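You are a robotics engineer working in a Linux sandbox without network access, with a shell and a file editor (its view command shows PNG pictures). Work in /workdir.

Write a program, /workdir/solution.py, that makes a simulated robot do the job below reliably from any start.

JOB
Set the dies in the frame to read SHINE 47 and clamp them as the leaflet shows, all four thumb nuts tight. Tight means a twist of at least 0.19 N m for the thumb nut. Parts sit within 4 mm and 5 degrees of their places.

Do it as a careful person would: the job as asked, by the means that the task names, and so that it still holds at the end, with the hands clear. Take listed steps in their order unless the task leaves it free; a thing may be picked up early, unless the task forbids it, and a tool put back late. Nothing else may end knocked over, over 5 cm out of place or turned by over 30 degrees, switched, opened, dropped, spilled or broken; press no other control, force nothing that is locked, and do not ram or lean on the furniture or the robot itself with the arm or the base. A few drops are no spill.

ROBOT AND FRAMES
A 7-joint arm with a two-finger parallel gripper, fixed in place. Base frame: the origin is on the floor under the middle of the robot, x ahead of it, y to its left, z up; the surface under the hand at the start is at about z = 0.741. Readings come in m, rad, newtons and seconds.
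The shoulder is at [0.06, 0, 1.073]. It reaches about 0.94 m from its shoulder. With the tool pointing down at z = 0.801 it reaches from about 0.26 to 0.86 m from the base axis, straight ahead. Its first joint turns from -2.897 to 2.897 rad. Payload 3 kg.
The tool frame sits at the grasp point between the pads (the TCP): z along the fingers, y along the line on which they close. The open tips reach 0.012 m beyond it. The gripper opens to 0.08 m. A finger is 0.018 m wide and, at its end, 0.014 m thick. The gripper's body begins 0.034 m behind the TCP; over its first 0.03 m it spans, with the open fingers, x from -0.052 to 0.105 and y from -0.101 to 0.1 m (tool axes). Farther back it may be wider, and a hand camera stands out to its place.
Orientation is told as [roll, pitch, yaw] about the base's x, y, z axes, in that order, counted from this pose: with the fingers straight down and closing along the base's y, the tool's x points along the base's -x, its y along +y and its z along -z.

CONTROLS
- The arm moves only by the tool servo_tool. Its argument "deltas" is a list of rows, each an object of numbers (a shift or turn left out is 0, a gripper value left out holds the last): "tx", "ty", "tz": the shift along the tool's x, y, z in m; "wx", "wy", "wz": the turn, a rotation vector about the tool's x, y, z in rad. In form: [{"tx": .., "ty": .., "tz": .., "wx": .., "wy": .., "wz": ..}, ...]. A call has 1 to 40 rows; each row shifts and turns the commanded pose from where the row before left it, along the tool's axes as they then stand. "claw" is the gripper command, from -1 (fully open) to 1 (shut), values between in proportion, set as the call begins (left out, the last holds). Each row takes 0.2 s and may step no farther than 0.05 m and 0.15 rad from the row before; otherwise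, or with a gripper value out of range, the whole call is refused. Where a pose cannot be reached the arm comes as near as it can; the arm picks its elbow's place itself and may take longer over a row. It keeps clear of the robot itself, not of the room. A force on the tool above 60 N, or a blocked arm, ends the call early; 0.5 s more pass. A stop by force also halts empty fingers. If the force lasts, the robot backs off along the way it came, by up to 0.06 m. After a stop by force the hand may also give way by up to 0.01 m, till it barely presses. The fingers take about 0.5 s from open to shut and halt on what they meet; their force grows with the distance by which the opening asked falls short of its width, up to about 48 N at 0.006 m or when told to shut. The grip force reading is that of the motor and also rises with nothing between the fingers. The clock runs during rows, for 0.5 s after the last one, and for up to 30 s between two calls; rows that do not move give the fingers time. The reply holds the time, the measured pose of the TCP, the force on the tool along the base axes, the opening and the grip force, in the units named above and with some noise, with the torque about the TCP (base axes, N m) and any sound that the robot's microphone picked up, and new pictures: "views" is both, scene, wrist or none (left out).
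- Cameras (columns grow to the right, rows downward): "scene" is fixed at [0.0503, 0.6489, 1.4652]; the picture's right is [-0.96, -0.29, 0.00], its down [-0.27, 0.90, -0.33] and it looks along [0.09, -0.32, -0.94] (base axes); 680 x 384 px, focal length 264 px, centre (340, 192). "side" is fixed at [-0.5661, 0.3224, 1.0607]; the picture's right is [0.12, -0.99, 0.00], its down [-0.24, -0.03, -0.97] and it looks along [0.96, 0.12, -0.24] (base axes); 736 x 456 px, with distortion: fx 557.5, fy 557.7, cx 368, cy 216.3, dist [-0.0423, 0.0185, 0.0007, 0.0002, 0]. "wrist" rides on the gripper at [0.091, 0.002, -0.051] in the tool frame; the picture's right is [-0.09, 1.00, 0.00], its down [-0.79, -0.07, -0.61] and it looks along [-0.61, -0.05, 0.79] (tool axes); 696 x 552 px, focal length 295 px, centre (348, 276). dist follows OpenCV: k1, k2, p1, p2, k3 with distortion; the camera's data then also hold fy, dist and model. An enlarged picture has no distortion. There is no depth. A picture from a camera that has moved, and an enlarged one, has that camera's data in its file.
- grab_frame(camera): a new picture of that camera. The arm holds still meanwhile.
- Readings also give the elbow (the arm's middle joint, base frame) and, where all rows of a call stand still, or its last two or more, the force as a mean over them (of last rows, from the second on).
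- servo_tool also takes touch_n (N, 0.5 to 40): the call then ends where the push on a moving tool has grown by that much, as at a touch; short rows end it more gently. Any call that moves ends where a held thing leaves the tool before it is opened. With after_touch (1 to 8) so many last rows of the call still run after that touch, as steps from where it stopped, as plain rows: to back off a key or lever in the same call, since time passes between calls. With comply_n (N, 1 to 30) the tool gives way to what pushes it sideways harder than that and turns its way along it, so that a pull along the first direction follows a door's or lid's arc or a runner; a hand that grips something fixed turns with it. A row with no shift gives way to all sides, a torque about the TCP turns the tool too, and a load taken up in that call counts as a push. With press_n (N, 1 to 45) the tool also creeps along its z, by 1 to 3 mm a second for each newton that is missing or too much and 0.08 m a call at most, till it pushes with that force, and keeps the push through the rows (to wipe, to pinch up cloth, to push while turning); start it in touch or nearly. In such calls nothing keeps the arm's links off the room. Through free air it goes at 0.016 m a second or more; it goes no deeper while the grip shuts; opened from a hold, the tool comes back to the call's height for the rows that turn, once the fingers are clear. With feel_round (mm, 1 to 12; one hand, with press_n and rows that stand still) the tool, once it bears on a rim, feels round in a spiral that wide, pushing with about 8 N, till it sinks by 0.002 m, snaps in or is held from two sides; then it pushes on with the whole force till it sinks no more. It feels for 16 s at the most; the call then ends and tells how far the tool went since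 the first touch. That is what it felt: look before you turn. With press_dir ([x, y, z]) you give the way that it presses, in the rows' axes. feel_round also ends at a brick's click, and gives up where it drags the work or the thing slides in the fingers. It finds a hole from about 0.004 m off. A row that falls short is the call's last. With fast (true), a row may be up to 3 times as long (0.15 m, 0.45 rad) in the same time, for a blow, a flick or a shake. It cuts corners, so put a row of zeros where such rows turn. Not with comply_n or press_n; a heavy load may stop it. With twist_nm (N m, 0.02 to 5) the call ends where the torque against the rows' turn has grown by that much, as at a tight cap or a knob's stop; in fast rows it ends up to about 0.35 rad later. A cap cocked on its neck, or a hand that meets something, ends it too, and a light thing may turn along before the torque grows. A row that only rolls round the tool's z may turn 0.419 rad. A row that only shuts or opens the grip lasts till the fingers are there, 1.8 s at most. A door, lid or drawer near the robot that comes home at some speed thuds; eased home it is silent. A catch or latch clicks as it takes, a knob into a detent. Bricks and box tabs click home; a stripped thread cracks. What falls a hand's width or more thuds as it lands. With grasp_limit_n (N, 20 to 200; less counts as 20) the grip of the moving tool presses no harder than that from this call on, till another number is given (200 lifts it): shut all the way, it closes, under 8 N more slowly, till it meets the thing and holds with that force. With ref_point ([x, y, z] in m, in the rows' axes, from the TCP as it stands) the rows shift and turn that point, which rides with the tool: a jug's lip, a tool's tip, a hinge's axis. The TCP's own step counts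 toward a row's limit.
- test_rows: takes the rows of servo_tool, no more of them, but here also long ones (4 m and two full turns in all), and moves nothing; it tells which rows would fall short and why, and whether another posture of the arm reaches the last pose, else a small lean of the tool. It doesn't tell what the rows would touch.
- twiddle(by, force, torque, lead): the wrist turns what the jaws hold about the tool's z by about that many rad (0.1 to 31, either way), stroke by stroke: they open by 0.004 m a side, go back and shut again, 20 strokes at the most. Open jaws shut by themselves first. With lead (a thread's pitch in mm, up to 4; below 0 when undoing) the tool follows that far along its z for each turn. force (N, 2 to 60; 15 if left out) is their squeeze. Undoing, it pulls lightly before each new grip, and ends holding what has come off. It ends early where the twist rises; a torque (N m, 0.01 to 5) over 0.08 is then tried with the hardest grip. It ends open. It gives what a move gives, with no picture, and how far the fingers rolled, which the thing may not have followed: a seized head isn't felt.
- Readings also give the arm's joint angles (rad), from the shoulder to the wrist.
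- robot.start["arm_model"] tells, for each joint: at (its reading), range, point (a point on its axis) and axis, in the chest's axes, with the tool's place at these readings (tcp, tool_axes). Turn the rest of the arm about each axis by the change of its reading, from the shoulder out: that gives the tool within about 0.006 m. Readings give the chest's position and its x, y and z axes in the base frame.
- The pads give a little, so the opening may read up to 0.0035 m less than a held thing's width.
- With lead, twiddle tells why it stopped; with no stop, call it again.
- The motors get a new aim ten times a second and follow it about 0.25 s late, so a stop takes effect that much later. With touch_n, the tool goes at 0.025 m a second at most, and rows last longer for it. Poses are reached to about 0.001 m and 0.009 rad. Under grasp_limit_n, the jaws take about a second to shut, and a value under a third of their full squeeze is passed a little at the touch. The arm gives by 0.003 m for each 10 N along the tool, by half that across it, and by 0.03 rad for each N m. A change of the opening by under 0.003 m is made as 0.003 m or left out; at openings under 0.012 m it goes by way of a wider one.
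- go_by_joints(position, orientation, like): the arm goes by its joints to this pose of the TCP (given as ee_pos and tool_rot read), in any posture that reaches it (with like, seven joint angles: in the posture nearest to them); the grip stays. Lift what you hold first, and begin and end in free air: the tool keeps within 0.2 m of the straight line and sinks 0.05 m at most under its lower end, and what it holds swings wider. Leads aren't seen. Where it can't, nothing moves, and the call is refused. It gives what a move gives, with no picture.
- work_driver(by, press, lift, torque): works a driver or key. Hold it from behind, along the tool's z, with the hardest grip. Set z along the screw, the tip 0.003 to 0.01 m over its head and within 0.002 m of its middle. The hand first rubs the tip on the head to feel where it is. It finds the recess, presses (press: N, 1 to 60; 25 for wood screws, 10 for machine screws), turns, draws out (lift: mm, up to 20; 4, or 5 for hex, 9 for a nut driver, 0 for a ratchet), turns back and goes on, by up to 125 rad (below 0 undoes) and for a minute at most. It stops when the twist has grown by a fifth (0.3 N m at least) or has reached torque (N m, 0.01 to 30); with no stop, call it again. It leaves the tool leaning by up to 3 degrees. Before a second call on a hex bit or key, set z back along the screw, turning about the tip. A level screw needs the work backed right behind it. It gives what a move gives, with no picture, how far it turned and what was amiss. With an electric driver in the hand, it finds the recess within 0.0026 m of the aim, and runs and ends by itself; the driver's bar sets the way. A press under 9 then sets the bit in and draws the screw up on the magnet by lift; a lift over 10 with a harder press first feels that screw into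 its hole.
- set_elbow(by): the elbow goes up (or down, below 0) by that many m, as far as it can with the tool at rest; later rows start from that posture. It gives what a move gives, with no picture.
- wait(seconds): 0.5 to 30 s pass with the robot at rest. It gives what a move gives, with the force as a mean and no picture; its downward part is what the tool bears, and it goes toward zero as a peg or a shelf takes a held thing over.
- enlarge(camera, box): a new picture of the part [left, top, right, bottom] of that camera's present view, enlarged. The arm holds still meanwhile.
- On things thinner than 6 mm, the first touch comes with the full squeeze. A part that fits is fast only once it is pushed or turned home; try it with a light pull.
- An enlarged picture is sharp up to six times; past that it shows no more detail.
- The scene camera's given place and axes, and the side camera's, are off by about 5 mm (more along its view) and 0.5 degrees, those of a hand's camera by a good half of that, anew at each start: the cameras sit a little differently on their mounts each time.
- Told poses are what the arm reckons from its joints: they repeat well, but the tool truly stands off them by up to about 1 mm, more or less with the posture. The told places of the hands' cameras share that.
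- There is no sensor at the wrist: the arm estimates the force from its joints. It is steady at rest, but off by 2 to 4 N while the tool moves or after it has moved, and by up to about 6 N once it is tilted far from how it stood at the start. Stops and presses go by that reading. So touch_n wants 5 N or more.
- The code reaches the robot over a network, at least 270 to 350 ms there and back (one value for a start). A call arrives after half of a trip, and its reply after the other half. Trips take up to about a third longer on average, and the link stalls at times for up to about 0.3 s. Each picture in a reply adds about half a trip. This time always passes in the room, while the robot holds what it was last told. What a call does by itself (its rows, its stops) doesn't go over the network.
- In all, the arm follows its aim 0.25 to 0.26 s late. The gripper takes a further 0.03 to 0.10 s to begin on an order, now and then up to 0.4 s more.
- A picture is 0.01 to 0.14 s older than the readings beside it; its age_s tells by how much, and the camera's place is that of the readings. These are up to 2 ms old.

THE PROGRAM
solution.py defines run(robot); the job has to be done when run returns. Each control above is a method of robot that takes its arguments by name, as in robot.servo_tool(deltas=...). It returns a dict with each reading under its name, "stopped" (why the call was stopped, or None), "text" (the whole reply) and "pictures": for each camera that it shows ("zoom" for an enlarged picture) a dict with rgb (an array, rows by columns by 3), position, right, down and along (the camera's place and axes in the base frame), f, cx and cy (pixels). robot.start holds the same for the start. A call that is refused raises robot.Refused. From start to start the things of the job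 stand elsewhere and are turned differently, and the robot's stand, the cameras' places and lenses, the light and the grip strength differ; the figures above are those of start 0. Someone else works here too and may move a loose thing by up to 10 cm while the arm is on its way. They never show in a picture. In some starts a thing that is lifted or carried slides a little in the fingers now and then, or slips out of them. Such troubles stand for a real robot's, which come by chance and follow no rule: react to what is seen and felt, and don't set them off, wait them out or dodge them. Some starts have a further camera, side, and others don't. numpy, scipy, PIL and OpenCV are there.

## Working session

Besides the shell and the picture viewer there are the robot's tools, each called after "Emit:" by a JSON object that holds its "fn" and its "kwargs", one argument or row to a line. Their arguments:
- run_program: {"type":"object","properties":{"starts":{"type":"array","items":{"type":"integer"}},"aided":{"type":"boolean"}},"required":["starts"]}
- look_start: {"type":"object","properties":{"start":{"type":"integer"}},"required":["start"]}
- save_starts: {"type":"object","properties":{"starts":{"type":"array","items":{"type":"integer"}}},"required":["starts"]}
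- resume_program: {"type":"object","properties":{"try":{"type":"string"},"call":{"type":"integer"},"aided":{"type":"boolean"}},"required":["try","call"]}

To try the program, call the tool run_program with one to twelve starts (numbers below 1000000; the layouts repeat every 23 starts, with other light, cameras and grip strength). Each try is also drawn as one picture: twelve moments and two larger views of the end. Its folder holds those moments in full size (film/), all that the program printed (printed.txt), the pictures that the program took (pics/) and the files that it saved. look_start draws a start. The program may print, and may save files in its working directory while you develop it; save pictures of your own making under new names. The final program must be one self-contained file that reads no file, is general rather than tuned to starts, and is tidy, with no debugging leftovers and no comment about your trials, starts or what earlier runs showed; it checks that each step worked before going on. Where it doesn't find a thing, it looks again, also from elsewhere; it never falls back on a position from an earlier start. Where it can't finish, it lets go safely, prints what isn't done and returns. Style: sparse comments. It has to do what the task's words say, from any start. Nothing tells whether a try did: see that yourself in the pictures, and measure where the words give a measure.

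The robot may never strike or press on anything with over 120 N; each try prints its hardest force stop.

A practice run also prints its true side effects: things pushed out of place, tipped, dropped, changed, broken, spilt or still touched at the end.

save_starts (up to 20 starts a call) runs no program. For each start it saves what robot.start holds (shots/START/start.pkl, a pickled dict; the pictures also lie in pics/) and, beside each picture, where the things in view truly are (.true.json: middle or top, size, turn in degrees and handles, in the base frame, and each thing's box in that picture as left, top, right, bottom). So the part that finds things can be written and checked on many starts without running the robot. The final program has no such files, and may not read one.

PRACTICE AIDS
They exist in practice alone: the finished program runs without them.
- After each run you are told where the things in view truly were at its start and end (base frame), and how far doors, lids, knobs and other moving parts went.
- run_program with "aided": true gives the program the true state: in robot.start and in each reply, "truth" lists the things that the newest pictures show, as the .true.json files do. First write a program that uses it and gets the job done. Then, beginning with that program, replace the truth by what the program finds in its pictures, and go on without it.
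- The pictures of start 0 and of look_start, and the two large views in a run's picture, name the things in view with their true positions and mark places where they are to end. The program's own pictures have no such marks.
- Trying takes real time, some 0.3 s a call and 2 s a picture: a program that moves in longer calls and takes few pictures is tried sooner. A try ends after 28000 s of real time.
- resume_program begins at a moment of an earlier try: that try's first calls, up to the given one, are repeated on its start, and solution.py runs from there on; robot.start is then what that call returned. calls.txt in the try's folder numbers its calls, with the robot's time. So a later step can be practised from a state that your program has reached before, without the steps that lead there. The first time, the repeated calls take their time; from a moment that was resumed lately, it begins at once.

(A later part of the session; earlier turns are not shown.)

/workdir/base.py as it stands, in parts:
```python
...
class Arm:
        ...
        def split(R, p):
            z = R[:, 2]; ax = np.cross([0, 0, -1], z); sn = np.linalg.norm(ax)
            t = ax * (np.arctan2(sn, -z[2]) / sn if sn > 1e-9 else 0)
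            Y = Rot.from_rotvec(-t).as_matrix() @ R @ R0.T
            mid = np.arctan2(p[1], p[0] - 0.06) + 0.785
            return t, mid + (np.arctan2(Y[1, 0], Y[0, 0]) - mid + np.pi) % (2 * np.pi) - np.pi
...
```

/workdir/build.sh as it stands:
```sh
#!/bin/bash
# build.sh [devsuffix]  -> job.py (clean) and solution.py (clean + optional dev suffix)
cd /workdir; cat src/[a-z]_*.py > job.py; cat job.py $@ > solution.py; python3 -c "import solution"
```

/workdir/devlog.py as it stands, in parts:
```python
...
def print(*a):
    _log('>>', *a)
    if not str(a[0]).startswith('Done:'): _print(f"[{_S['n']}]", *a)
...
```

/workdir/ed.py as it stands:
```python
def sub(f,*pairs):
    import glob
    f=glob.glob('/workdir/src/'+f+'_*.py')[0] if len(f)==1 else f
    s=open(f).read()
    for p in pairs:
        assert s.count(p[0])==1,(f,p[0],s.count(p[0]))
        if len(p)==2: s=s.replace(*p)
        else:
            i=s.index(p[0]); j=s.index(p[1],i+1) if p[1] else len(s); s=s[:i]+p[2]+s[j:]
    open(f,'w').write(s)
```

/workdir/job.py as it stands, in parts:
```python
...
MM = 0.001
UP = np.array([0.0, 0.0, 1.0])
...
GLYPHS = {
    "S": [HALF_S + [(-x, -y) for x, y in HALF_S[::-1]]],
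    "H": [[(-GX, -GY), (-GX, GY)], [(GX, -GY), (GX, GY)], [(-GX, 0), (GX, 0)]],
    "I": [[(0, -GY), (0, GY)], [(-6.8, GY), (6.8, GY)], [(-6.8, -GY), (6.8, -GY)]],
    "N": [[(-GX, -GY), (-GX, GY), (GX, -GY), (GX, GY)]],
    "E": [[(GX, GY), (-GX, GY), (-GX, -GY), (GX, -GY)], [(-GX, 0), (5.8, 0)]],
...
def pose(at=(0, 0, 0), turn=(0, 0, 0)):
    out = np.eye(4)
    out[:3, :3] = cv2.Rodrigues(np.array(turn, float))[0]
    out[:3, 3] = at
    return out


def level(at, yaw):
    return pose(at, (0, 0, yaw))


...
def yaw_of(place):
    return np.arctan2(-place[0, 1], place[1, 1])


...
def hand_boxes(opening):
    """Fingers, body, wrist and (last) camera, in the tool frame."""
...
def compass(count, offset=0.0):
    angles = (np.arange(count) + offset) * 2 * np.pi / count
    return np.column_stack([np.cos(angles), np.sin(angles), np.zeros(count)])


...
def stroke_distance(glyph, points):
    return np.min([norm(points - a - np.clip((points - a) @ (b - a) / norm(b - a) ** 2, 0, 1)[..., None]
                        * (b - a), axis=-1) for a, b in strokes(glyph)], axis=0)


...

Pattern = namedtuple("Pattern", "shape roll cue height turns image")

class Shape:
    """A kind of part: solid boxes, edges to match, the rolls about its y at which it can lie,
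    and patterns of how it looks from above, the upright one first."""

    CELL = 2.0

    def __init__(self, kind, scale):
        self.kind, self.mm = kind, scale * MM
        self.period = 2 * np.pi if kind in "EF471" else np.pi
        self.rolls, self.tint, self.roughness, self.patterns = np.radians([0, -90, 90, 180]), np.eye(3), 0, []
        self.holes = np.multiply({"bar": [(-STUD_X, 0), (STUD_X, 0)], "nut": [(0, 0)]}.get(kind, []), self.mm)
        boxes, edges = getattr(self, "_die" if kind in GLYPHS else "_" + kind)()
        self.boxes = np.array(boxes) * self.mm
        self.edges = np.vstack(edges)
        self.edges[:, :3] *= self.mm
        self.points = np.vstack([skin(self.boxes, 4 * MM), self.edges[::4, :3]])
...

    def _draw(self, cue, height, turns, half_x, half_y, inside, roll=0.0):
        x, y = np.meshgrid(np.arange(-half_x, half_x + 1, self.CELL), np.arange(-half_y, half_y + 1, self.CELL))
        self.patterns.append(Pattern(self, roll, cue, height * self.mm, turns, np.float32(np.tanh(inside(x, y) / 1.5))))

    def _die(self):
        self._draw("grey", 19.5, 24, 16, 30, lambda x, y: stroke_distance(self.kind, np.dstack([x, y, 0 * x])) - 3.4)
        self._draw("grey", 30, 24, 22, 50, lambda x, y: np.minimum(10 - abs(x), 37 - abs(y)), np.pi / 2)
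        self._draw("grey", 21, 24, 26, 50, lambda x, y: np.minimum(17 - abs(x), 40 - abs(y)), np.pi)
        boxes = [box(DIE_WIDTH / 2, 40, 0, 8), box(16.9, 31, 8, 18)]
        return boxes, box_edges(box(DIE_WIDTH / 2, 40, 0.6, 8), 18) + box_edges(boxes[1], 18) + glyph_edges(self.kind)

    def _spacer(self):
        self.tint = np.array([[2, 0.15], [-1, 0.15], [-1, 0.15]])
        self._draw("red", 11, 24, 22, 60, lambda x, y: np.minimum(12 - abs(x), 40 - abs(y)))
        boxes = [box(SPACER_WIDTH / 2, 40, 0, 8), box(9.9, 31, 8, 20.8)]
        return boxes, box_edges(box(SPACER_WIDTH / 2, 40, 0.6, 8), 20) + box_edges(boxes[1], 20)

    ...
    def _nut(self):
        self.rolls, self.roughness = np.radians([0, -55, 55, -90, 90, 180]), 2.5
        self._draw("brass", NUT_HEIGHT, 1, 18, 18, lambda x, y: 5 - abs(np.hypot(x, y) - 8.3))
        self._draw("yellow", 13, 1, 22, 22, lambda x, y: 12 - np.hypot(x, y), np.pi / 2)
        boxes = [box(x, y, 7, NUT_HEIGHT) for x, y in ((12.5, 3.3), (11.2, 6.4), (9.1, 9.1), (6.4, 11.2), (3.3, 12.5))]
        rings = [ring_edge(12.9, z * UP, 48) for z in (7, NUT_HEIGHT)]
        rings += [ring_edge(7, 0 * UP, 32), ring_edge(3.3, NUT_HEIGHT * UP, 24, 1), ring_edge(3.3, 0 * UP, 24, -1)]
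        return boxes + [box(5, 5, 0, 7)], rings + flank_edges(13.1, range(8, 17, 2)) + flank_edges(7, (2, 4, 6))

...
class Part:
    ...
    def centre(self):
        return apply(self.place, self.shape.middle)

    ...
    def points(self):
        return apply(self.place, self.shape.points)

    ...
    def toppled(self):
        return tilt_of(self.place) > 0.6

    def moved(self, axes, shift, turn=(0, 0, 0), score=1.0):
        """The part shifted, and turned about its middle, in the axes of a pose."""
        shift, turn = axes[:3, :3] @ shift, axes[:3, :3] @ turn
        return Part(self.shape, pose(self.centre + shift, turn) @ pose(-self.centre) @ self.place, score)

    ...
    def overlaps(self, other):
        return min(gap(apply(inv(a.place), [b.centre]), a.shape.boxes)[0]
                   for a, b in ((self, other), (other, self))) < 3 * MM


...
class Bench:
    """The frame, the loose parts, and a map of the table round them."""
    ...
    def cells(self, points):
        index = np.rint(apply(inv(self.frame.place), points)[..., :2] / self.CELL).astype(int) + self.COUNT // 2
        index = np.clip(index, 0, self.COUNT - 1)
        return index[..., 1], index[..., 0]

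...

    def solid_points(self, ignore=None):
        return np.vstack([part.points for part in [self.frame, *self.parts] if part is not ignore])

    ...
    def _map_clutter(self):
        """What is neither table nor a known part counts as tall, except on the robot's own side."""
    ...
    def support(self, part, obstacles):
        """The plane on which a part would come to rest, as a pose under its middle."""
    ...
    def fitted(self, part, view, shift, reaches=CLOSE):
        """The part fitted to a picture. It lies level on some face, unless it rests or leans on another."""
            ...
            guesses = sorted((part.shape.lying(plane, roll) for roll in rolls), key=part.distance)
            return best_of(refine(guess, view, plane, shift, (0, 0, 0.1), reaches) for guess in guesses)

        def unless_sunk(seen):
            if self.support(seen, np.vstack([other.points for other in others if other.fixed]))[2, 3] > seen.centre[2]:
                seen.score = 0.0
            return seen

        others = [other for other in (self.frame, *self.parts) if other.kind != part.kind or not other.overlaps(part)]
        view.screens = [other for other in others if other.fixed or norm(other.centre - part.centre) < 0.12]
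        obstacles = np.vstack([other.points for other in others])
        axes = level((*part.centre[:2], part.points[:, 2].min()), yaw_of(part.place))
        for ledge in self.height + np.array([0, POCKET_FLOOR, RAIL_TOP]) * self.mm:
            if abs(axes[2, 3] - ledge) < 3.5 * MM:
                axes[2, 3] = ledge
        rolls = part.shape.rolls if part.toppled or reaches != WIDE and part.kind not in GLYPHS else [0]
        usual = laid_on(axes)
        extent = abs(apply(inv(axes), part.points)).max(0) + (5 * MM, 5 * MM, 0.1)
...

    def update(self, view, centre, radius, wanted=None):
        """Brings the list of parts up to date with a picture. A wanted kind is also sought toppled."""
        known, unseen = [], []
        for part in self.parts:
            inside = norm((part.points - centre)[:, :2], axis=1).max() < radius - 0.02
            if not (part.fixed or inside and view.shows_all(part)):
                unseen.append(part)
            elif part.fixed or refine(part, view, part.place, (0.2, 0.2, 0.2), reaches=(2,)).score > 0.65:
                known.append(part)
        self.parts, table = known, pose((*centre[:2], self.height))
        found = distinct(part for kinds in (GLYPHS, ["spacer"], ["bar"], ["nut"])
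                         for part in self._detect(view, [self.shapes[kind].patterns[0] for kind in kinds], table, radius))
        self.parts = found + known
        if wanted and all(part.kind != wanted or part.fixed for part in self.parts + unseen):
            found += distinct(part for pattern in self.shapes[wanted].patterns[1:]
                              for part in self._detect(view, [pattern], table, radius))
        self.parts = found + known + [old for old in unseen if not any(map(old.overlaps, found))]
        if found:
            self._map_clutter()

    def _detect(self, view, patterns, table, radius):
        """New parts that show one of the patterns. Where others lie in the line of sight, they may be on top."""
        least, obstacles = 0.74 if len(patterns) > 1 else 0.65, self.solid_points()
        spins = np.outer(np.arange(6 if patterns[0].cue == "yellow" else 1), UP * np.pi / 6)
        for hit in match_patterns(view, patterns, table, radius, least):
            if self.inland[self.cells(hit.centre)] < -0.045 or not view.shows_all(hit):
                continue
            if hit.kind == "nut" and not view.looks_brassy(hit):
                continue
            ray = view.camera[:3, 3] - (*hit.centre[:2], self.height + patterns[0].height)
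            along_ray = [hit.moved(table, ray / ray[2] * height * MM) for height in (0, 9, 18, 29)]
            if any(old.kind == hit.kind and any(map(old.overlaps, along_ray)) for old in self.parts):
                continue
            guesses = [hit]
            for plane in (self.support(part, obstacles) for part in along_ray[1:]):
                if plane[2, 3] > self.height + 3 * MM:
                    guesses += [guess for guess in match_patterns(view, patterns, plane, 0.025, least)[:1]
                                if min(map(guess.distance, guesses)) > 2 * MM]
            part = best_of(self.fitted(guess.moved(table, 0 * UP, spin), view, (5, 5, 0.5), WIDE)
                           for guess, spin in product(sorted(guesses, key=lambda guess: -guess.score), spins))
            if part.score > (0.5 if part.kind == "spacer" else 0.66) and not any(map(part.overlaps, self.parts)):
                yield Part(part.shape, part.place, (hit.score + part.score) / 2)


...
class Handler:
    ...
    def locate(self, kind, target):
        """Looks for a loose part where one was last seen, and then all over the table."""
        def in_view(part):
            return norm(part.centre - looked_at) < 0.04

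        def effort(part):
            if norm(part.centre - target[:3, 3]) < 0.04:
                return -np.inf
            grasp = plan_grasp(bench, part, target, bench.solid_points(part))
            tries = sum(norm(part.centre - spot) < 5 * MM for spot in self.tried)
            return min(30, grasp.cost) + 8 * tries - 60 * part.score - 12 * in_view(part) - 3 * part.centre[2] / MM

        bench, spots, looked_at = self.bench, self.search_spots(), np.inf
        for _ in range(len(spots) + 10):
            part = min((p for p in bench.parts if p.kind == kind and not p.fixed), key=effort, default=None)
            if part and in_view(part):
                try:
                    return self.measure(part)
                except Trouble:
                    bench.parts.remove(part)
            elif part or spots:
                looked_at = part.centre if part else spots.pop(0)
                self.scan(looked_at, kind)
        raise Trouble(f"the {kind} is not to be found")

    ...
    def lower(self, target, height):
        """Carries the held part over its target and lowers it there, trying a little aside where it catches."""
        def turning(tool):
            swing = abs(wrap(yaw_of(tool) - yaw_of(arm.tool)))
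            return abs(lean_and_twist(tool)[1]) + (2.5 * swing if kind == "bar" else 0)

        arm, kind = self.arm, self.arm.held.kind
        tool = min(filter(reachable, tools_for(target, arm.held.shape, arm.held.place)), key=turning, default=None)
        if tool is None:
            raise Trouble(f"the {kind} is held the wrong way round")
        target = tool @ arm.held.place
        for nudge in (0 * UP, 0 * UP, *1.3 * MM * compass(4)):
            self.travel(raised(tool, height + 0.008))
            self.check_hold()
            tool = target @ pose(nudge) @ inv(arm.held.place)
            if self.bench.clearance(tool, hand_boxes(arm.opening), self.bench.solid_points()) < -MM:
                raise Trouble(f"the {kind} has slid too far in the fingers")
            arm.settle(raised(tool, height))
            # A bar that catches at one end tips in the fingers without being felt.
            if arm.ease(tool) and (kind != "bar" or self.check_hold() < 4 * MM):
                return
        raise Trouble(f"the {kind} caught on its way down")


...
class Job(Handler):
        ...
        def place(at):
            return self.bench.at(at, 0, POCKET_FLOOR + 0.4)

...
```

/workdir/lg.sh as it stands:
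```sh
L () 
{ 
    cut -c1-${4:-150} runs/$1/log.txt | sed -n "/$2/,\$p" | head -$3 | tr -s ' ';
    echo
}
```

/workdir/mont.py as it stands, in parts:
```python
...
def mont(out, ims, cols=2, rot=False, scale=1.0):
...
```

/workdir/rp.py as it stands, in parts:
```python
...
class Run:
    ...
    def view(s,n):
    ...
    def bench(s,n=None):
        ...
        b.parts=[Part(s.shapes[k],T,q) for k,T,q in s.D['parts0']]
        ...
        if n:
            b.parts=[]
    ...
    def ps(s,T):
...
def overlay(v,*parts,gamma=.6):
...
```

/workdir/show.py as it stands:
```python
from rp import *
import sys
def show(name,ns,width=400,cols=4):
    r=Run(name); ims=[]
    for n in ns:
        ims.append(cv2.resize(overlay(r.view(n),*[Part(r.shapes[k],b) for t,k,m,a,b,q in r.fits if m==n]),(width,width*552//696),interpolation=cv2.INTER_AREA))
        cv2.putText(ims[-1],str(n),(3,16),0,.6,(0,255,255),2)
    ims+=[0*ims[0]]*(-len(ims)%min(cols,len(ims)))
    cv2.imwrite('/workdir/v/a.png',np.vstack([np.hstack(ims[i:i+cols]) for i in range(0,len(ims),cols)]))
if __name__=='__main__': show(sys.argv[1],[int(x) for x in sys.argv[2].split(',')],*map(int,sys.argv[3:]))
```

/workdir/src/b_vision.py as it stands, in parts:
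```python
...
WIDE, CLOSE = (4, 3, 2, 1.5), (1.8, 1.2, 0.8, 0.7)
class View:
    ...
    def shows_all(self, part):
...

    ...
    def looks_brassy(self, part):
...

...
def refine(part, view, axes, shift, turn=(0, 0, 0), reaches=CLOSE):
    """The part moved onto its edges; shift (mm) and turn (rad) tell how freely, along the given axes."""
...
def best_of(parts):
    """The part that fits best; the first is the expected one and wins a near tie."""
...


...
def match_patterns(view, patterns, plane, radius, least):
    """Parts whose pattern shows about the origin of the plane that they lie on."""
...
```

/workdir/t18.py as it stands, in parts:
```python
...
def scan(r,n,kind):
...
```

View /workdir/v/a.png

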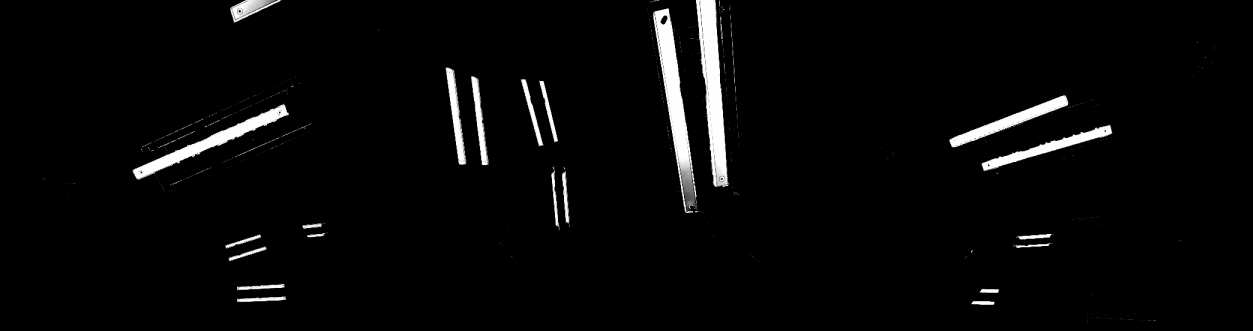

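```bash
cd /workdir && cat > e.py <<'EOF'
from ed import sub
sub('d', ('    def update(', None, '''    def update(self, view, centre, radius, wanted=None):
        """Brings the list of parts up to date with a picture. A wanted kind is also sought toppled."""
        def gone(part):
            if part.fixed or norm((part.centre - centre)[:2]) > radius - 0.04 or not view.shows_all(part):
                return False
            return refine(part, view, part.place, (0.2, 0.2, 0.2), reaches=(2,)).score < 0.65

        self.parts, table = [part for part in self.parts if not gone(part)], pose((*centre[:2], self.height))
        for kinds in (["bar"], GLYPHS, ["spacer"], ["nut"]):
            self._detect(view, [self.shapes[kind].patterns[0] for kind in kinds], table, radius)
        if wanted and not self.loose(wanted):
            for pattern in self.shapes[wanted].patterns[1:]:
                self._detect(view, [pattern], table, radius)
        self._map_clutter()

    def _detect(self, view, patterns, table, radius):
        """Adds the parts that show one of the patterns. Where others are in the line of sight, they may lie on top."""
        least = 0.74 if len(patterns) > 1 else 0.65
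        spins = np.outer(np.arange(6 if patterns[0].cue == "yellow" else 1), UP * np.pi / 6)
        for hit in match_patterns(view, patterns, table, radius, least):
            if self.inland[self.cells(hit.centre)] < -0.045 or not view.shows_all(hit):
                continue
            if hit.kind == "nut" and not view.looks_brassy(hit):
                continue
            ray = view.camera[:3, 3] - (*hit.centre[:2], self.height + patterns[0].height)
            along_ray = [hit.moved(table, ray / ray[2] * height * MM) for height in (0, 9, 18, 29)]
            if any(old.kind == hit.kind and any(map(old.overlaps, along_ray)) for old in self.parts):
                continue
            guesses = [hit]
            for plane in (self.support(part, self.solid_points()) for part in along_ray[1:]):
                if plane[2, 3] > self.height + 3 * MM:
                    guesses += [guess for guess in match_patterns(view, patterns, plane, 0.025, least)[:1]
                                if all(norm(guess.centre - other.centre) > 2 * MM for other in guesses)]
            part = best_of(self.fitted(guess.moved(table, 0 * UP, spin), view, (5, 5, 0.5), WIDE)
                           for guess, spin in product(sorted(guesses, key=lambda guess: -guess.score), spins))
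            if part.score > (0.5 if part.kind == "spacer" else 0.66):
                self._admit(Part(part.shape, part.place, (hit.score + part.score) / 2))

    def _admit(self, part):
        """Lists a part in place of less likely ones at its spot. Of a die's face the newest reading counts."""
        def gives_way(old):
            if old.fixed or part.toppled and not old.toppled:
                return False
            return old.score < part.score or not part.toppled and {old.kind, part.kind} <= set(GLYPHS)

        rivals = [old for old in self.parts if old.overlaps(part)]
        if all(map(gives_way, rivals)):
            self.parts = [old for old in self.parts if old not in rivals] + [part]


'''),
 ('''    def solid_points(self''', '''    def loose(self, kind):
        return [part for part in self.parts if part.kind == kind and not part.fixed]

    def solid_points(self'''),
 ("if other.kind != part.kind or not other.overlaps(part)]", "if other is not part and (other.fixed or not other.overlaps(part))]"),
 ("        others = [other for other in (self.frame, *self.parts) if other is not part and (other.fixed or not other.overlaps(part))]",
  "        others = [other for other in (self.frame, *self.parts)\n                  if other is not part and (other.fixed or not other.overlaps(part))]"))
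sub('g', ("min((p for p in bench.parts if p.kind == kind and not p.fixed), key=effort, default=None)", "min(bench.loose(kind), key=effort, default=None)"))
EOF
python3 e.py && ./build.sh devlog.py && timeout 560 python3 - <<'EOF'
from t18 import *
r=Run('028_start12'); ims=[]
for n in (276,278,280):
    b,v,n,new,t=scan(r,n,'bar'); bars=[p for p in b.parts if p.kind=='bar']
    print(n,' | '.join(f"{r.ps(p.place)} q{p.score:.2f}" for p in bars)); v.screens=[]
    ims.append(overlay(v,*bars))
mont('v/a.png',ims,3,scale=.75)
EOF
```

```text
276 [  24.8 -195.4   -0.4] yaw 1.0 tilt 0.0 q1.00 | [  -3.  -156.    15.2] yaw 75.3 tilt 5.8 q0.89
278 [  24.3 -196.2   -0.7] yaw 0.8 tilt 0.0 q1.00
280 [  24.3 -196.2   -0.7] yaw 0.8 tilt 0.0 q1.00 | [  -3.1 -155.2   15.3] yaw 75.3 tilt 5.8 q0.91
```

View /workdir/v/a.png

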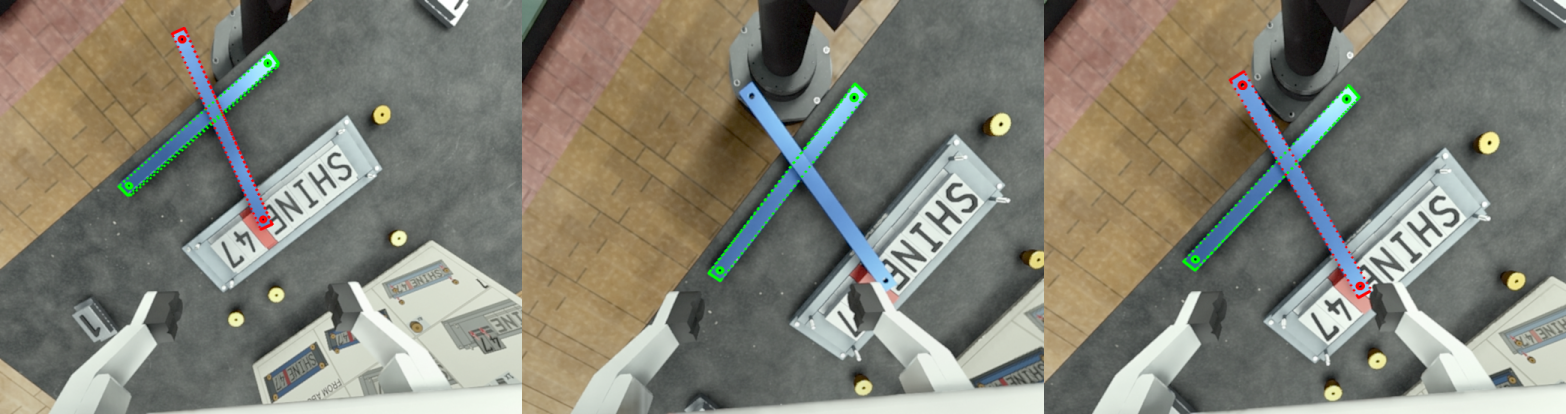

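```bash
cd /workdir && cat > t20.py <<'EOF'
from t18 import *
from collections import Counter
from multiprocessing import Pool
def one(d):
    cv2.setNumThreads(1); r=Run(d.split('/')[1]); o=[]; n=0
    for c in r.D['scans']:
        f=[f for f in r.fits if f[2]==c[0]+1 and f[5]>.55]
        if c[2]>.3 or not f: continue
        f=f[-1]; b,v,_,new,t=scan(r,c[0],f[1]); want=Part(r.shapes[f[1]],f[4]); n+=1
        e=min((norm(p.centre-want.centre) for p in b.loose(f[1])),default=1)
        extra=[k for k,m in Counter(p.kind for p in b.parts).items() if m>dict(nut=4,bar=2).get(k,1) and any(p.kind==k for p in new)]
        if e>.003 or extra: o.append(f"{c[0]}:{f[1]} e{e*1e3:.0f} {extra or ''}")
        elif e<.003:
            p=min(b.loose(f[1]),key=lambda p:norm(p.centre-want.centre)); s=b.fitted(p,r.view(f[2]),(2,2,.3))
            if s.score<f[5]-.1 or norm(s.centre-want.centre)>.0012: o.append(f"{c[0]}:{f[1]} fit {s.score:.2f}/{f[5]:.2f} {norm(s.centre-want.centre)*1e3:.1f}")
    return f"{d[5:]} {n} "+' | '.join(o)
if __name__=='__main__':
  with Pool(2) as p:
    for l in p.imap(one,sorted(sum((glob.glob('runs/'+a) for a in sys.argv[1:]),[]))): print(l,flush=True)
EOF
OMP_NUM_THREADS=1 timeout 570 python3 t20.py '029*' 030_start12
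```

```text
029_start32 20 213:bar e1 ['1']
029_start34 17 
029_start35 18 50:S e0 ['spacer']
029_start40 16 
029_start41 18 
029_start42 20 
029_start43 17 70:H e1 ['spacer']
029_start44 16 
030_start12 32 510:nut e4 
```

```bash
cd /workdir && . ./lg.sh; grep -v joints runs/030_start20/log.txt | sed -n 2,52p | cut -c1-165 | tr -s ' '
```

```text
[51 87s] measure S [299.6 -79.7 -0.2] yaw 176.6 tilt 0.0 d [-0. 0.1 -0.1] q 0.97
[51 87s] grasp S cost 0.3 final True r 0.583 [ 0. 0. 23.3] yaw -0.0 tilt 0.0
[53 94s] measure S [299.6 -79.9 0.3] yaw 176.6 tilt 0.0 d [-0. 0.2 0.6] q 0.92
[56 100s] seized S w 62.7/63.4
[58 105s] hold S moved 3.5 | 0.58>0.88 [-0. 0. 0.1][ 0. -2.2 -0. ]
[58 105s] >> S: the S has slid too far in the fingers; trying again
[62 115s] set down [-280.5 -17.1 0.7] yaw -179.9 tilt 0.1
[65 119s] measure S [-279.7 -17.1 -0.1] yaw -180.0 tilt 0.0 d [-0.7 -0. -0.9] q 0.97
[65 119s] grasp S cost 0.0 final True r 0.559 [ 0. 0. 23.3] yaw -0.0 tilt 0.0
[67 125s] measure S [-279.7 -17. 0.2] yaw -180.0 tilt 0.0 d [-0.1 -0.1 0.3] q 0.88
[70 131s] seized S w 62.7/63.4
[72 134s] hold S moved 0.0 | 0.84>0.83 [ 0.1 0. -0. ][ 0. -0.2 -0. ]
[72 134s] >> S: the S has slid too far in the fingers; trying again
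[76 143s] set down [-279.9 -17. 0.3] yaw 179.7 tilt 0.2
[79 147s] measure S [-280.1 -17.2 -0.1] yaw 179.6 tilt 0.0 d [ 0.2 0.2 -0.3] q 0.97
[79 147s] grasp S cost 0.0 final True r 0.559 [ 0. 0. 23.3] yaw -0.0 tilt 0.0
[81 153s] measure S [-279.8 -17. 0.4] yaw 179.6 tilt 0.0 d [-0.3 -0.2 0.4] q 0.92
[84 159s] seized S w 62.7/63.4
[86 162s] hold S moved 0.0 | 0.76>0.82 [ 0.4 -0. -0.2][ 0. -0.4 -0. ]
[86 162s] >> S: the S has slid too far in the fingers; trying again
[90 171s] set down [-279.8 -15.9 0.3] yaw 179.8 tilt 0.3
[92 175s] scan + - 1[-112.7 38.6 12.1]t20q0.75
[93 175s] measure S [-280.7 -16.3 -0.1] yaw 179.7 tilt 0.0 d [ 0.9 0.4 -0.4] q 0.98
[93 175s] grasp S cost 0.0 final True r 0.560 [ 0. 0. 23.3] yaw -0.0 tilt 0.0
[95 181s] measure S [-280.2 -15.9 0.3] yaw 179.7 tilt 0.0 d [-0.4 -0.4 0.4] q 0.92
[98 187s] seized S w 62.7/63.4
[99 188s] servo_tool {} -> stopped in row 5: the held thing left the tool; the commande [0.3599, 0.4595, 0.8038] [-0.4, 0.2, -0.5] w 0.0 
[99 188s] >> S: the S slipped out; trying again
[103 196s] scan + S[-260.2 -135.7 38.3]t180q0.83 S[-106.8 -137.6 41.4]t176q0.72 S[-295.3 108.4 38.4]t180q0.70 - S[-230.1 -10.1 47.2]t0q1.00
[105 204s] scan + S[-266.1 -5.4 -3.4]t20q0.77 - S[-260.2 -135.7 38.3]t180q0.83 S[-106.8 -137.6 41.4]t176q0.72
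[107 209s] scan + S[-297.9 116.7 38.2]t180q0.83 S[-373.1 109.9 38.3]t180q0.74 - S[-266.1 -5.4 -3.4]t20q0.77 S[-295.3 108.4 38.4]t180q0.70
[108 209s] measure S [-296.2 117.5 38.3] yaw 164.0 tilt 180.0 d [ 1.4 -1.2 -0.1] q 0.62 | 0.62>0.70 [-1. -0.7 17.2][1.5 7.3 0.1]
[108 209s] measure S [-298.8 118.2 38.3] yaw 164.0 tilt 180.0 d [-1.3 -1.2 -0.1] q 0.71 | 0.71>0.85 [ 0.6 -0.6 19. ][ 1.5 1.3 -0. ]
[108 209s] grasp S cost 46.2 final False r 0.692 [-0. 36.9 -3.6] yaw -90.0 tilt 120.0
[110 219s] measure S [-300.3 119.6 38.4] yaw 164.1 tilt 180.0 d [-1.8 -0.9 -0. ] q 0.64 | 0.64>0.72 [ 2.2 0.2 11.6][-0.5 6. 0. ]
[110 219s] measure S [-300.2 119.6 38.4] yaw 164.0 tilt 180.0 d [-1.8 -0.9 -0. ] q 0.62 | 0.62>0.76 [ 3.2 0.3 20.1][-0.4 7.1 -0.1]
[113 225s] >> S: the grip missed the S; trying again
[117 235s] scan + S[-260.5 -13. 3.4]t31q0.89 - S[-300.3 119.6 38.4]t180q0.83 S[-373.1 109.9 38.3]t180q0.74
[120 239s] measure S [-261.6 -11.1 9. ] yaw -157.9 tilt 34.2 d [-2.6 -2.1 5. ] q 0.89 | 0.24>0.89 [ 0.3 -0.9 13.5][-0.2 34.2 0.7] TAKEN
[120 239s] grasp S cost 0.1 final True r 0.558 [ 0. 0. 23.3] yaw -0.0 tilt 0.0
[122 246s] measure S [-261.6 -11.2 9.3] yaw -157.8 tilt 34.3 d [-0.2 0.1 0.3] q 0.98 | 0.19>0.98 [ 0.6 -0.2 6.8][-0.1 34.3 0.1] TAKEN
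[125 252s] seized S w 62.7/63.4
[127 255s] hold S moved 0.0 | 0.83>0.84 [-0. 0. 0.][-0. -0.6 0. ]
[133 264s] measure S [-116. -0.5 8.6] yaw 180.0 tilt 0.0 d [-0.3 0.3 0.1] q 0.91 | 0.91>0.93 [-0.1 -0. 0.1][-0.2 0.1 -0.1]
[133 264s] >> Done: setting S
[136 269s] measure H [84.2 88.3 -0.1] yaw 69.1 tilt 0.0 d [-0.4 -0.3 0.1] q 0.94 | 0.94>0.94 [ 0.1 0. -0. ][ 0.2 -0.7 0. ]
[136 269s] grasp H cost 0.1 final True r 0.640 [ 0. 0. 23.3] yaw -0.0 tilt 0.0
[138 274s] measure H [84.6 88.4 0.3] yaw 69.1 tilt 0.0 d [ 0.1 -0.3 0.4] q 0.87 | 0.87>0.89 [ 0. -0. 0.][ 0. -0.1 -0. ]
[141 280s] seized H w 62.7/63.4
[143 284s] hold H moved 0.0 | 0.82>0.80 [ 0. 0. -0.][-0. -0.3 0. ]
[149 294s] measure H [-81.4 -0.4 8.5] yaw -180.0 tilt 0.0 d [-0. 0.1 -0. ] q 0.89 | 0.89>0.85 [0. 0. 0.][-0.2 -0.4 -0.1]
```

```bash
cd /workdir && cat > e.py <<'EOF'
from ed import sub
sub('d', ('''            self._detect(view, [self.shapes[kind].patterns[0] for kind in kinds], table, radius)
        if wanted and not self.loose(wanted):
            for pattern in self.shapes[wanted].patterns[1:]:
                self._detect(view, [pattern], table, radius)
''', '''            for part in self._detect(view, [self.shapes[kind].patterns[0] for kind in kinds], table, radius):
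                if part.kind == wanted or part.score > 0.82 or part.place[2, 3] < self.height + 2 * MM:
                    self._admit(part)
        if wanted and not self.loose(wanted):
            for pattern in self.shapes[wanted].patterns:
                for part in self._detect(view, [pattern], table, radius):
                    self._admit(part)
'''),
 ('"""Adds the parts that show', '"""New parts that show'),
 ("        least = 0.74 if len(patterns) > 1 else 0.65\n", "        least, alike = (0.74, set()) if len(patterns) > 1 else (0.65, set(GLYPHS))\n"),
 ('''            if any(old.kind == hit.kind and any(map(old.overlaps, along_ray)) for old in self.parts):
''', '''            similar = [old for old in self.parts if old.kind == hit.kind or {old.kind, hit.kind} <= alike]
            if any(old.overlaps(part) for old, part in product(similar, along_ray)):
'''),
 ("                self._admit(Part(part.shape, part.place, (hit.score + part.score) / 2))", "                yield Part(part.shape, part.place, (hit.score + part.score) / 2)"),
 ('''    def solid_points(self, ignore=None):
''', '''    def fixed_points(self):
        return np.vstack([part.points for part in [self.frame, *self.parts] if part.fixed])

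    def solid_points(self, ignore=None):
'''))
sub('g', ("hand_boxes(arm.opening), self.bench.solid_points()) < -MM", "hand_boxes(arm.opening), self.bench.fixed_points()) < -MM"))
EOF
python3 e.py && ./build.sh devlog.py && timeout 560 python3 t18.py S 030_start20:103:4; python3 show.py 030_start20 103,105,107,120 400 4
```

```text
030_start20 103 3s 
030_start20 105 2s nut [-235.3   -9.     0. ] yaw 50.5 tilt 0.0 q0.79
030_start20 107 2s 
030_start20 117 1s S [-260.6  -13.     3.4] yaw -158.1 tilt 30.6 q0.90
```

View /workdir/v/a.png

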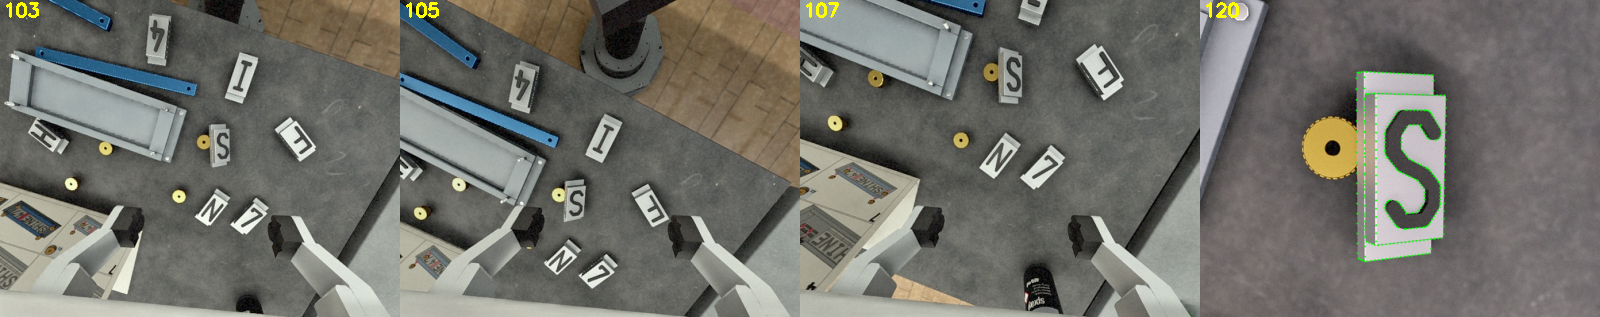

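```bash
cd /workdir && cat > e.py <<'EOF'
from ed import sub
sub('d', ('    def update(', '    def _admit(', '''    def update(self, view, centre, radius, wanted=None):
        """Brings the list of parts up to date with a picture. A wanted kind is also sought tipped or toppled."""
        def gone(part):
            if part.fixed or norm((part.centre - centre)[:2]) > radius - 0.04 or not view.shows_all(part):
                return False
            return refine(part, view, part.place, (0.2, 0.2, 0.2), reaches=(2,)).score < 0.65

        self.parts, table = [part for part in self.parts if not gone(part)], pose((*centre[:2], self.height))
        for kinds in (["bar"], ["nut"], GLYPHS, ["spacer"]):
            for part in self._detect(view, [self.shapes[kind].patterns[0] for kind in kinds], table, radius):
                if part.kind == wanted or part.score > 0.82 or part.place[2, 3] < self.height + 2 * MM:
                    self._admit(part)
        for pattern in self.shapes[wanted].patterns if wanted else ():
            if all(part.score < 0.82 for part in self.loose(wanted)):
                for part in self._detect(view, [pattern], table, radius, thorough=True):
                    self._admit(part)
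        self._map_clutter()

    def _detect(self, view, patterns, table, radius, thorough=False):
        """New parts that show one of the patterns, be they on the table or higher up in the line of sight."""
        def in_sight(part, height):
            return part.moved(table, ray / ray[2] * (self.height + height - part.points[:, 2].min()))

        least, dies = 0.74 if len(patterns) > 1 else 0.65, {*GLYPHS, "spacer"} if thorough else set()
        for hit in match_patterns(view, patterns, table, radius, least):
            if self.inland[self.cells(hit.centre)] < -0.045 or not view.shows_all(hit):
                continue
            if hit.kind == "nut" and not view.looks_brassy(hit):
                continue
            face = level((*hit.centre[:2], self.height + patterns[0].height), yaw_of(hit.place))
            ray = view.camera[:3, 3] - face[:3, 3]
            lifted = [in_sight(hit, height * MM) for height in (9, 18, 29)]
            similar = [old for old in self.parts if (old.kind == hit.kind and (old.fixed or old.score > 0.82)
                                                     or old.kind != hit.kind and {old.kind, hit.kind} <= dies)]
            if any(old.overlaps(part) for old, part in product(similar, [hit, *lifted])):
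                continue
            guesses = [hit]
            for plane in (self.support(part, self.solid_points(self.rivals(hit))) for part in lifted):
                if plane[2, 3] > self.height + 3 * MM:
                    guesses += [guess for guess in match_patterns(view, patterns, plane, 0.025, least)[:1]
                                if all(norm(guess.centre - other.centre) > 2 * MM for other in guesses)]
            guesses.sort(key=lambda guess: -guess.score)
            for turn in patterns[0].variants if thorough else ():
                guesses.append(in_sight(Part(hit.shape, face @ pose(turn=turn) @ inv(face) @ hit.place), 0))
            part = best_of(self.fitted(guess, view, (5, 5, 0.5), WIDE) for guess in guesses)
            if part.score > (0.5 if part.kind == "spacer" else 0.66):
                yield Part(part.shape, part.place, (hit.score + part.score) / 2)

'''))
sub('d', ("self.solid_points(self.rivals(hit))", "self.solid_points(*filter(hit.overlaps, self.loose(hit.kind)))"),
 ("            for plane in (self.support(part, self.solid_points(*filter(hit.overlaps, self.loose(hit.kind)))) for part in lifted):\n",
  "            for plane in (self.support(part, obstacles) for part in lifted):\n"),
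 ("            guesses = [hit]\n", "            guesses, obstacles = [hit], self.solid_points(*filter(hit.overlaps, self.loose(hit.kind)))\n"),
 ("def solid_points(self, ignore=None):", "def solid_points(self, *ignored):"), ("if part is not ignore])", "if part not in ignored])"))
sub('a', ('"shape roll cue height turns image")', '"shape roll cue height turns image variants")'),
 ('''    def _draw(self, cue, height, turns, half_x, half_y, inside, roll=0.0):
''', '''    def _draw(self, cue, height, turns, half_x, half_y, inside, roll=0.0, variants=()):
        """Adds a pattern; its variants are turns of the part that leave it looking much the same."""
'''),
 ('''        self.patterns.append(Pattern(self, roll, cue, height * self.mm, turns, np.float32(np.tanh(inside(x, y) / 1.5))))
''', '''        image = np.float32(np.tanh(inside(x, y) / 1.5))
        self.patterns.append(Pattern(self, roll, cue, height * self.mm, turns, image, variants))
'''),
 ('''lambda x, y: stroke_distance(self.kind, np.dstack([x, y, 0 * x])) - 3.4)
''', '''lambda x, y: stroke_distance(self.kind, np.dstack([x, y, 0 * x])) - 3.4,
                   variants=self.LEANS)
'''),
 ("np.minimum(12 - abs(x), 40 - abs(y)))", "np.minimum(12 - abs(x), 40 - abs(y)), variants=self.LEANS)"),
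 ("12 - np.hypot(x, y), np.pi / 2)", "12 - np.hypot(x, y), np.pi / 2, self.SPINS)"),
 ("    CELL = 2.0\n", "    CELL = 2.0\n    LEANS = [*compass(4) * 0.27, (0, -0.56, 0), (0, 0.56, 0)]\n    SPINS = np.outer(range(1, 6), UP * np.pi / 6)\n"))
EOF
python3 e.py && ./build.sh devlog.py && timeout 560 python3 t18.py S 030_start20:103:4;  timeout 560 python3 t18.py bar 030_start17:278:2 030_start18:261:1 028_start12:276:1
```

```text
030_start20 103 3s 
030_start20 105 2s nut [-235.3   -9.     0. ] yaw 50.5 tilt 0.0 q0.79 | S [-266.4   -5.4   -3.7] yaw -155.9 tilt 19.1 q0.77
030_start20 107 1s 
030_start20 117 1s S [-260.6  -13.     3.4] yaw -158.1 tilt 30.6 q0.90
030_start17 278 2s bar [ 5.5 19.2 29. ] yaw 178.9 tilt 0.0 q0.95
030_start17 280 2s bar [ 5.6 19.4 29. ] yaw 178.8 tilt 0.0 q0.94
030_start18 261 2s bar [ 47.5 -11.4  29.9] yaw 179.3 tilt 0.0 q0.90
028_start12 276 2s bar [  -3.  -156.    15.2] yaw 75.3 tilt 5.8 q0.89
```

```bash
cd /workdir && cat > t21.py <<'EOF'
from t18 import *
name,kind=sys.argv[1:3]; r=Run(name); f=Bench.fitted
def g(b,p,*a):
    s=f(b,p,*a)
    if p.kind==kind: print('  ',r.ps(p.place),'->',r.ps(s.place),round(s.score,2))
    return s
Bench.fitted=g
for n in map(int,sys.argv[3:]):
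    b=r.bench(n); c=[c for c in r.D['scans'] if c[0]>=n][0]; v=r.view(c[0])
    print(n,[(r.ps(h.place),round(float(h.score),2)) for h in match_patterns(v,[b.shapes[kind].patterns[0]],pose((*c[1][:2],b.height)),c[2],.5)][:3])
    scan(r,n,kind)
EOF
python3 t21.py 030_start20 S 103 107 | head -40
```

```text
103 [('[-272.   -14.9    0. ] yaw -159.5 tilt 0.0', 0.64)]
107 [('[-270.   -17.6    0. ] yaw -159.5 tilt 0.0', 0.61)]
```

```bash
cd /workdir && cat > e.py <<'EOF'
from ed import sub
sub('d', ('''        least, dies = 0.74 if len(patterns) > 1 else 0.65, {*GLYPHS, "spacer"} if thorough else set()
''', '''        least = 0.74 if len(patterns) > 1 else 0.52 if thorough and not patterns[0].roll else 0.65
        dies = {*GLYPHS, "spacer"} if thorough else set()
'''))
EOF
python3 e.py && ./build.sh devlog.py && python3 t21.py 030_start20 S 103 107 | head -40;  timeout 560 python3 t18.py S 030_start20:103:4; . ./lg.sh;  grep -v joints runs/030_start12/log.txt | sed -n '/INJECT drop nut/,$p' | grep -v -E "twiddle|servo_tool|hold|seized" | cut -c1-120 | tr -s ' ' | head -70
```

```text
103 [('[-272.   -14.9    0. ] yaw -159.5 tilt 0.0', 0.64)]
   [-272.   -14.9    0. ] yaw -159.5 tilt 0.0 -> [-274.   -15.4    0.4] yaw -158.0 tilt 0.0 0.7
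   [-269.1  -20.5   10.9] yaw -159.5 tilt 15.5 -> [-272.5  -15.    -0.1] yaw -163.4 tilt 0.0 0.64
   [-266.6  -13.3    4.6] yaw -159.5 tilt 15.5 -> [-262.1  -11.     6.1] yaw -157.9 tilt 33.3 0.99
   [-272.8  -10.6   10.9] yaw -159.5 tilt 15.5 -> [-274.   -15.4    0.4] yaw -158.0 tilt 0.0 0.7
   [-276.6  -17.     4.6] yaw -159.5 tilt 15.5 -> [-274.   -15.4    0.4] yaw -158.0 tilt 0.0 0.7
   [-281.3  -19.     9.2] yaw -159.5 tilt 32.1 -> [-274.   -15.4    0.4] yaw -158.0 tilt 0.0 0.7
   [-261.5  -11.6    9.2] yaw -159.5 tilt 32.1 -> [-262.   -11.     6.5] yaw -158.0 tilt 33.5 0.99
107 [('[-270.   -17.6    0. ] yaw -159.5 tilt 0.0', 0.61)]
   [-270.   -17.6    0. ] yaw -159.5 tilt 0.0 -> [-261.1  -12.5    5.8] yaw -157.8 tilt 33.5 0.94
   [-269.2  -19.4   10.9] yaw -159.5 tilt 15.5 -> [-261.1  -12.6    5.4] yaw -158.0 tilt 33.4 0.94
   [-265.4  -14.5    4.6] yaw -159.5 tilt 15.5 -> [-261.2  -12.     7.1] yaw -157.8 tilt 33.7 0.91
   [-272.9   -9.4   10.9] yaw -159.5 tilt 15.5 -> [-263.9  -11.3    2.9] yaw -158.1 tilt 28.1 0.68
   [-275.4  -18.2    4.6] yaw -159.5 tilt 15.5 -> [-261.1  -12.7    5.3] yaw -157.8 tilt 33.4 0.95
   [-280.6  -19.4    9.2] yaw -159.5 tilt 32.1 -> [-272.8  -17.6    0.1] yaw -161.4 tilt 0.0 0.49
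   [-260.7  -11.9    9.2] yaw -159.5 tilt 32.1 -> [-261.3  -11.8    7.6] yaw -157.8 tilt 33.8 0.93
030_start20 103 4s S [-262.1  -11.     6.1] yaw -157.9 tilt 33.3 q0.81
030_start20 105 2s nut [-235.3   -9.     0. ] yaw 50.5 tilt 0.0 q0.79 | S [-266.4   -5.4   -3.7] yaw -155.9 tilt 19.1 q0.77
030_start20 107 2s S [-261.1  -12.5    5.8] yaw -157.8 tilt 33.5 q0.78
030_start20 117 1s S [-260.6  -13.     3.4] yaw -158.1 tilt 30.6 q0.90
[359 703s] INJECT drop nut [-173.2 8. 74.4] yaw -7.8 tilt 38.8
[362 708s] >> nut: injected slip; trying again
[367 716s] measure nut [107.6 121.5 -0. ] yaw -3.9 tilt 0.0 d [-0.1 0.2 -0.2] q 1.00
[367 716s] grasp nut cost 0.0 final True r 0.749 [ 0. 0. 19.2] yaw 105.0 tilt 0.0
[369 722s] measure nut [107.4 121.4 -0.1] yaw -3.9 tilt 0.0 d [-0.2 -0.2 -0. ] q 0.94
[374 733s] >> nut: the nut has slid too far in the fingers; trying again
[378 743s] set down [-145.6 104.2 0.1] yaw 0.1 tilt 0.3
[380 747s] scan + - nut[-172.9 7.9 93.9]t39q1.00
[381 747s] measure nut [-145.5 104.2 -0. ] yaw 0.1 tilt 0.0 d [ 0.1 -0. -0.2] q 1.00
[381 747s] grasp nut cost 0.0 final True r 0.619 [ 0. 0. 19.2] yaw 120.0 tilt 0.0
[383 753s] measure nut [-145.6 104.4 -0. ] yaw 0.1 tilt 0.0 d [-0.2 0.2 -0. ] q 0.93
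[403 907s] measure nut [-149.6 44.3 27.3] yaw 0.1 tilt 0.0 d [-0.6 0. -0.4] q 0.98 | 0.98>0.96 [-0.1 0.7 -0.7][ 
[403 907s] >> Done: fitting the back left nut
[406 911s] measure nut [-135.4 179.5 -0. ] yaw -4.1 tilt 0.0 d [-0.4 0.2 -0.3] q 1.00
[406 911s] grasp nut cost 7.3 final True r 0.694 [ 0. 0. 19.2] yaw 75.0 tilt 0.0
[408 916s] measure nut [-135.3 179.5 -0. ] yaw -4.1 tilt 0.0 d [ 0.2 0. -0. ] q 0.94
[414 928s] INJECT drop nut [18.2 98.4 70.4] yaw 16.0 tilt 26.2
[417 932s] >> nut: injected slip; trying again
[421 939s] scan + nut[ 18.8 116.3 0. ]t0q0.77 - nut[18. 98.7 89.9]t26q1.00
[423 943s] scan + - nut[ 18.8 116.3 0. ]t0q0.77
[426 948s] measure nut [197.1 111.7 -0. ] yaw -3.8 tilt 0.0 d [-0.1 0.3 -0.1] q 1.00
[426 948s] grasp nut cost 12.9 final False r 0.797 [-0. -1.6 20.3] yaw 90.0 tilt 7.4
[428 954s] measure nut [197.1 112. -0. ] yaw -3.6 tilt 0.0 d [-0. 0.3 -0. ] q 1.00
[435 968s] set down [194.7 82.2 -0.1] yaw -3.5 tilt 0.1
[438 972s] measure nut [194.8 81.8 0. ] yaw -3.5 tilt 0.0 d [ 0.1 -0.4 0.1] q 1.00
[438 972s] grasp nut cost 0.0 final True r 0.773 [ 0. 0. 19.2] yaw 90.0 tilt 0.0
[440 977s] measure nut [194.7 81.8 -0. ] yaw -3.5 tilt 0.0 d [-0.1 0. -0. ] q 0.98
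[459 1135s] measure nut [149.4 44.1 27.3] yaw 0.6 tilt 0.0 d [ 0.2 0.2 -0. ] q 0.98 | 0.98>0.98 [-0. 0.6 -0.7][-0.
[459 1135s] >> Done: fitting the back right nut
[461 1139s] scan + nut[ 18.7 106. 6.5]t55q0.82 - 
[464 1144s] measure nut [ 18.4 105.4 6.7] yaw 89.3 tilt 55.0 d [-0.5 0.3 -0.3] q 0.96
[464 1144s] grasp nut cost 14.5 final False r 0.693 [-4.6 0. 16.3] yaw -0.0 tilt 35.0
[466 1148s] measure nut [ 18. 105.6 6.7] yaw 89.3 tilt 55.0 d [0.1 0.4 0.2] q 0.85
[474 1168s] set down [139.8 134.2 1.2] yaw 134.5 tilt 6.1
[477 1172s] measure nut [139.7 134. 0. ] yaw -4.0 tilt 0.0 d [0.1 0.1 0.1] q 1.00
[477 1172s] grasp nut cost 0.0 final True r 0.778 [ 0. 0. 19.2] yaw 105.0 tilt 0.0
[479 1178s] measure nut [139.4 134.3 -0. ] yaw -4.0 tilt 0.0 d [-0.3 0.2 -0.1] q 0.93
[483 1187s] INJECT drop nut [148.7 -44.1 51.6] yaw -30.0 tilt 0.2
[486 1192s] >> nut: injected slip; trying again
[490 1199s] scan + nut[149.6 -43.8 27. ]t0q0.84 - nut[148.8 -44.3 71. ]t0q1.00
[493 1202s] measure nut [149.3 -43.7 27. ] yaw -4.3 tilt 0.0 d [-0.4 0.1 0. ] q 1.00 | 1.00>1.00 [ 0. -0.5 3.7][-1
[493 1202s] >> Done: fitting the front right nut
[499 1214s] scan + nut[-172.9 9.7 14.8]t55q0.76 - 
[502 1222s] measure nut [-173.2 9.5 15. ] yaw 114.2 tilt 55.0 d [-0.2 0.4 0.1] q 0.91 | 0.91>0.92 [-1.4 -0.2 0.
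[510 1277s] scan + nut[-172.6 -13.5 14.9]t55q0.83 - nut[-162. -16.3 15.5]t55q0.76
[511 1277s] measure nut [-172.8 -13.9 15. ] yaw 117.2 tilt 55.0 d [-0.2 0.3 -0.2] q 0.97 | 0.97>0.95 [-1.6 -0.1 0.
[511 1277s] grasp nut cost 25.1 final False r 0.503 [-9.5 0. 14.1] yaw -0.0 tilt 45.0
[513 1286s] measure nut [-173.1 -13.6 15. ] yaw 117.9 tilt 55.0 d [0.2 0.2 0.4] q 0.95 | 0.95>0.91 [-0.7 -0. -0.1][
[520 1301s] set down [-235.4 -5.5 2.8] yaw 117.8 tilt 15.7
[522 1305s] scan + nut[-235.4 -8.5 -0.1]t0q0.97 - nut[-235.4 -5.5 2.8]t16q1.00
[523 1305s] measure nut [-235.5 -8.6 -0. ] yaw -4.6 tilt 0.0 d [-0. -0.1 0.1] q 1.00
[523 1305s] grasp nut cost 0.0 final True r 0.488 [ 0. 0. 19.2] yaw 135.0 tilt 0.0
[525 1310s] measure nut [-235.7 -8.2 -0. ] yaw -4.6 tilt 0.0 d [-0.3 0.5 -0. ] q 0.96
[529 1319s] INJECT drop nut [-149. -44.6 51.8] yaw -29.8 tilt 0.1
[532 1324s] >> nut: injected slip; trying again
[536 1330s] scan + nut[-149.2 -44.6 27. ]t0q0.83 - nut[-149.4 -44.1 71.4]t0q1.00
[539 1334s] measure nut [-149.7 -43.9 27. ] yaw -3.4 tilt 0.0 d [-0.4 0.6 0. ] q 1.00 | 1.00>1.00 [ 0.2 -0.7 3.6]
[539 1334s] >> Done: fitting the front left nut
[561 1414s] ease True [ 0.8 -0.1 0.6] [2.0, 1.2, -0.1]
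[606 1606s] ease True [-0.1 -0.7 -0.7] [-0.5, -0.3, 1.7]
[731 2133s] >> Done: tightening the nuts
cpu 215
```

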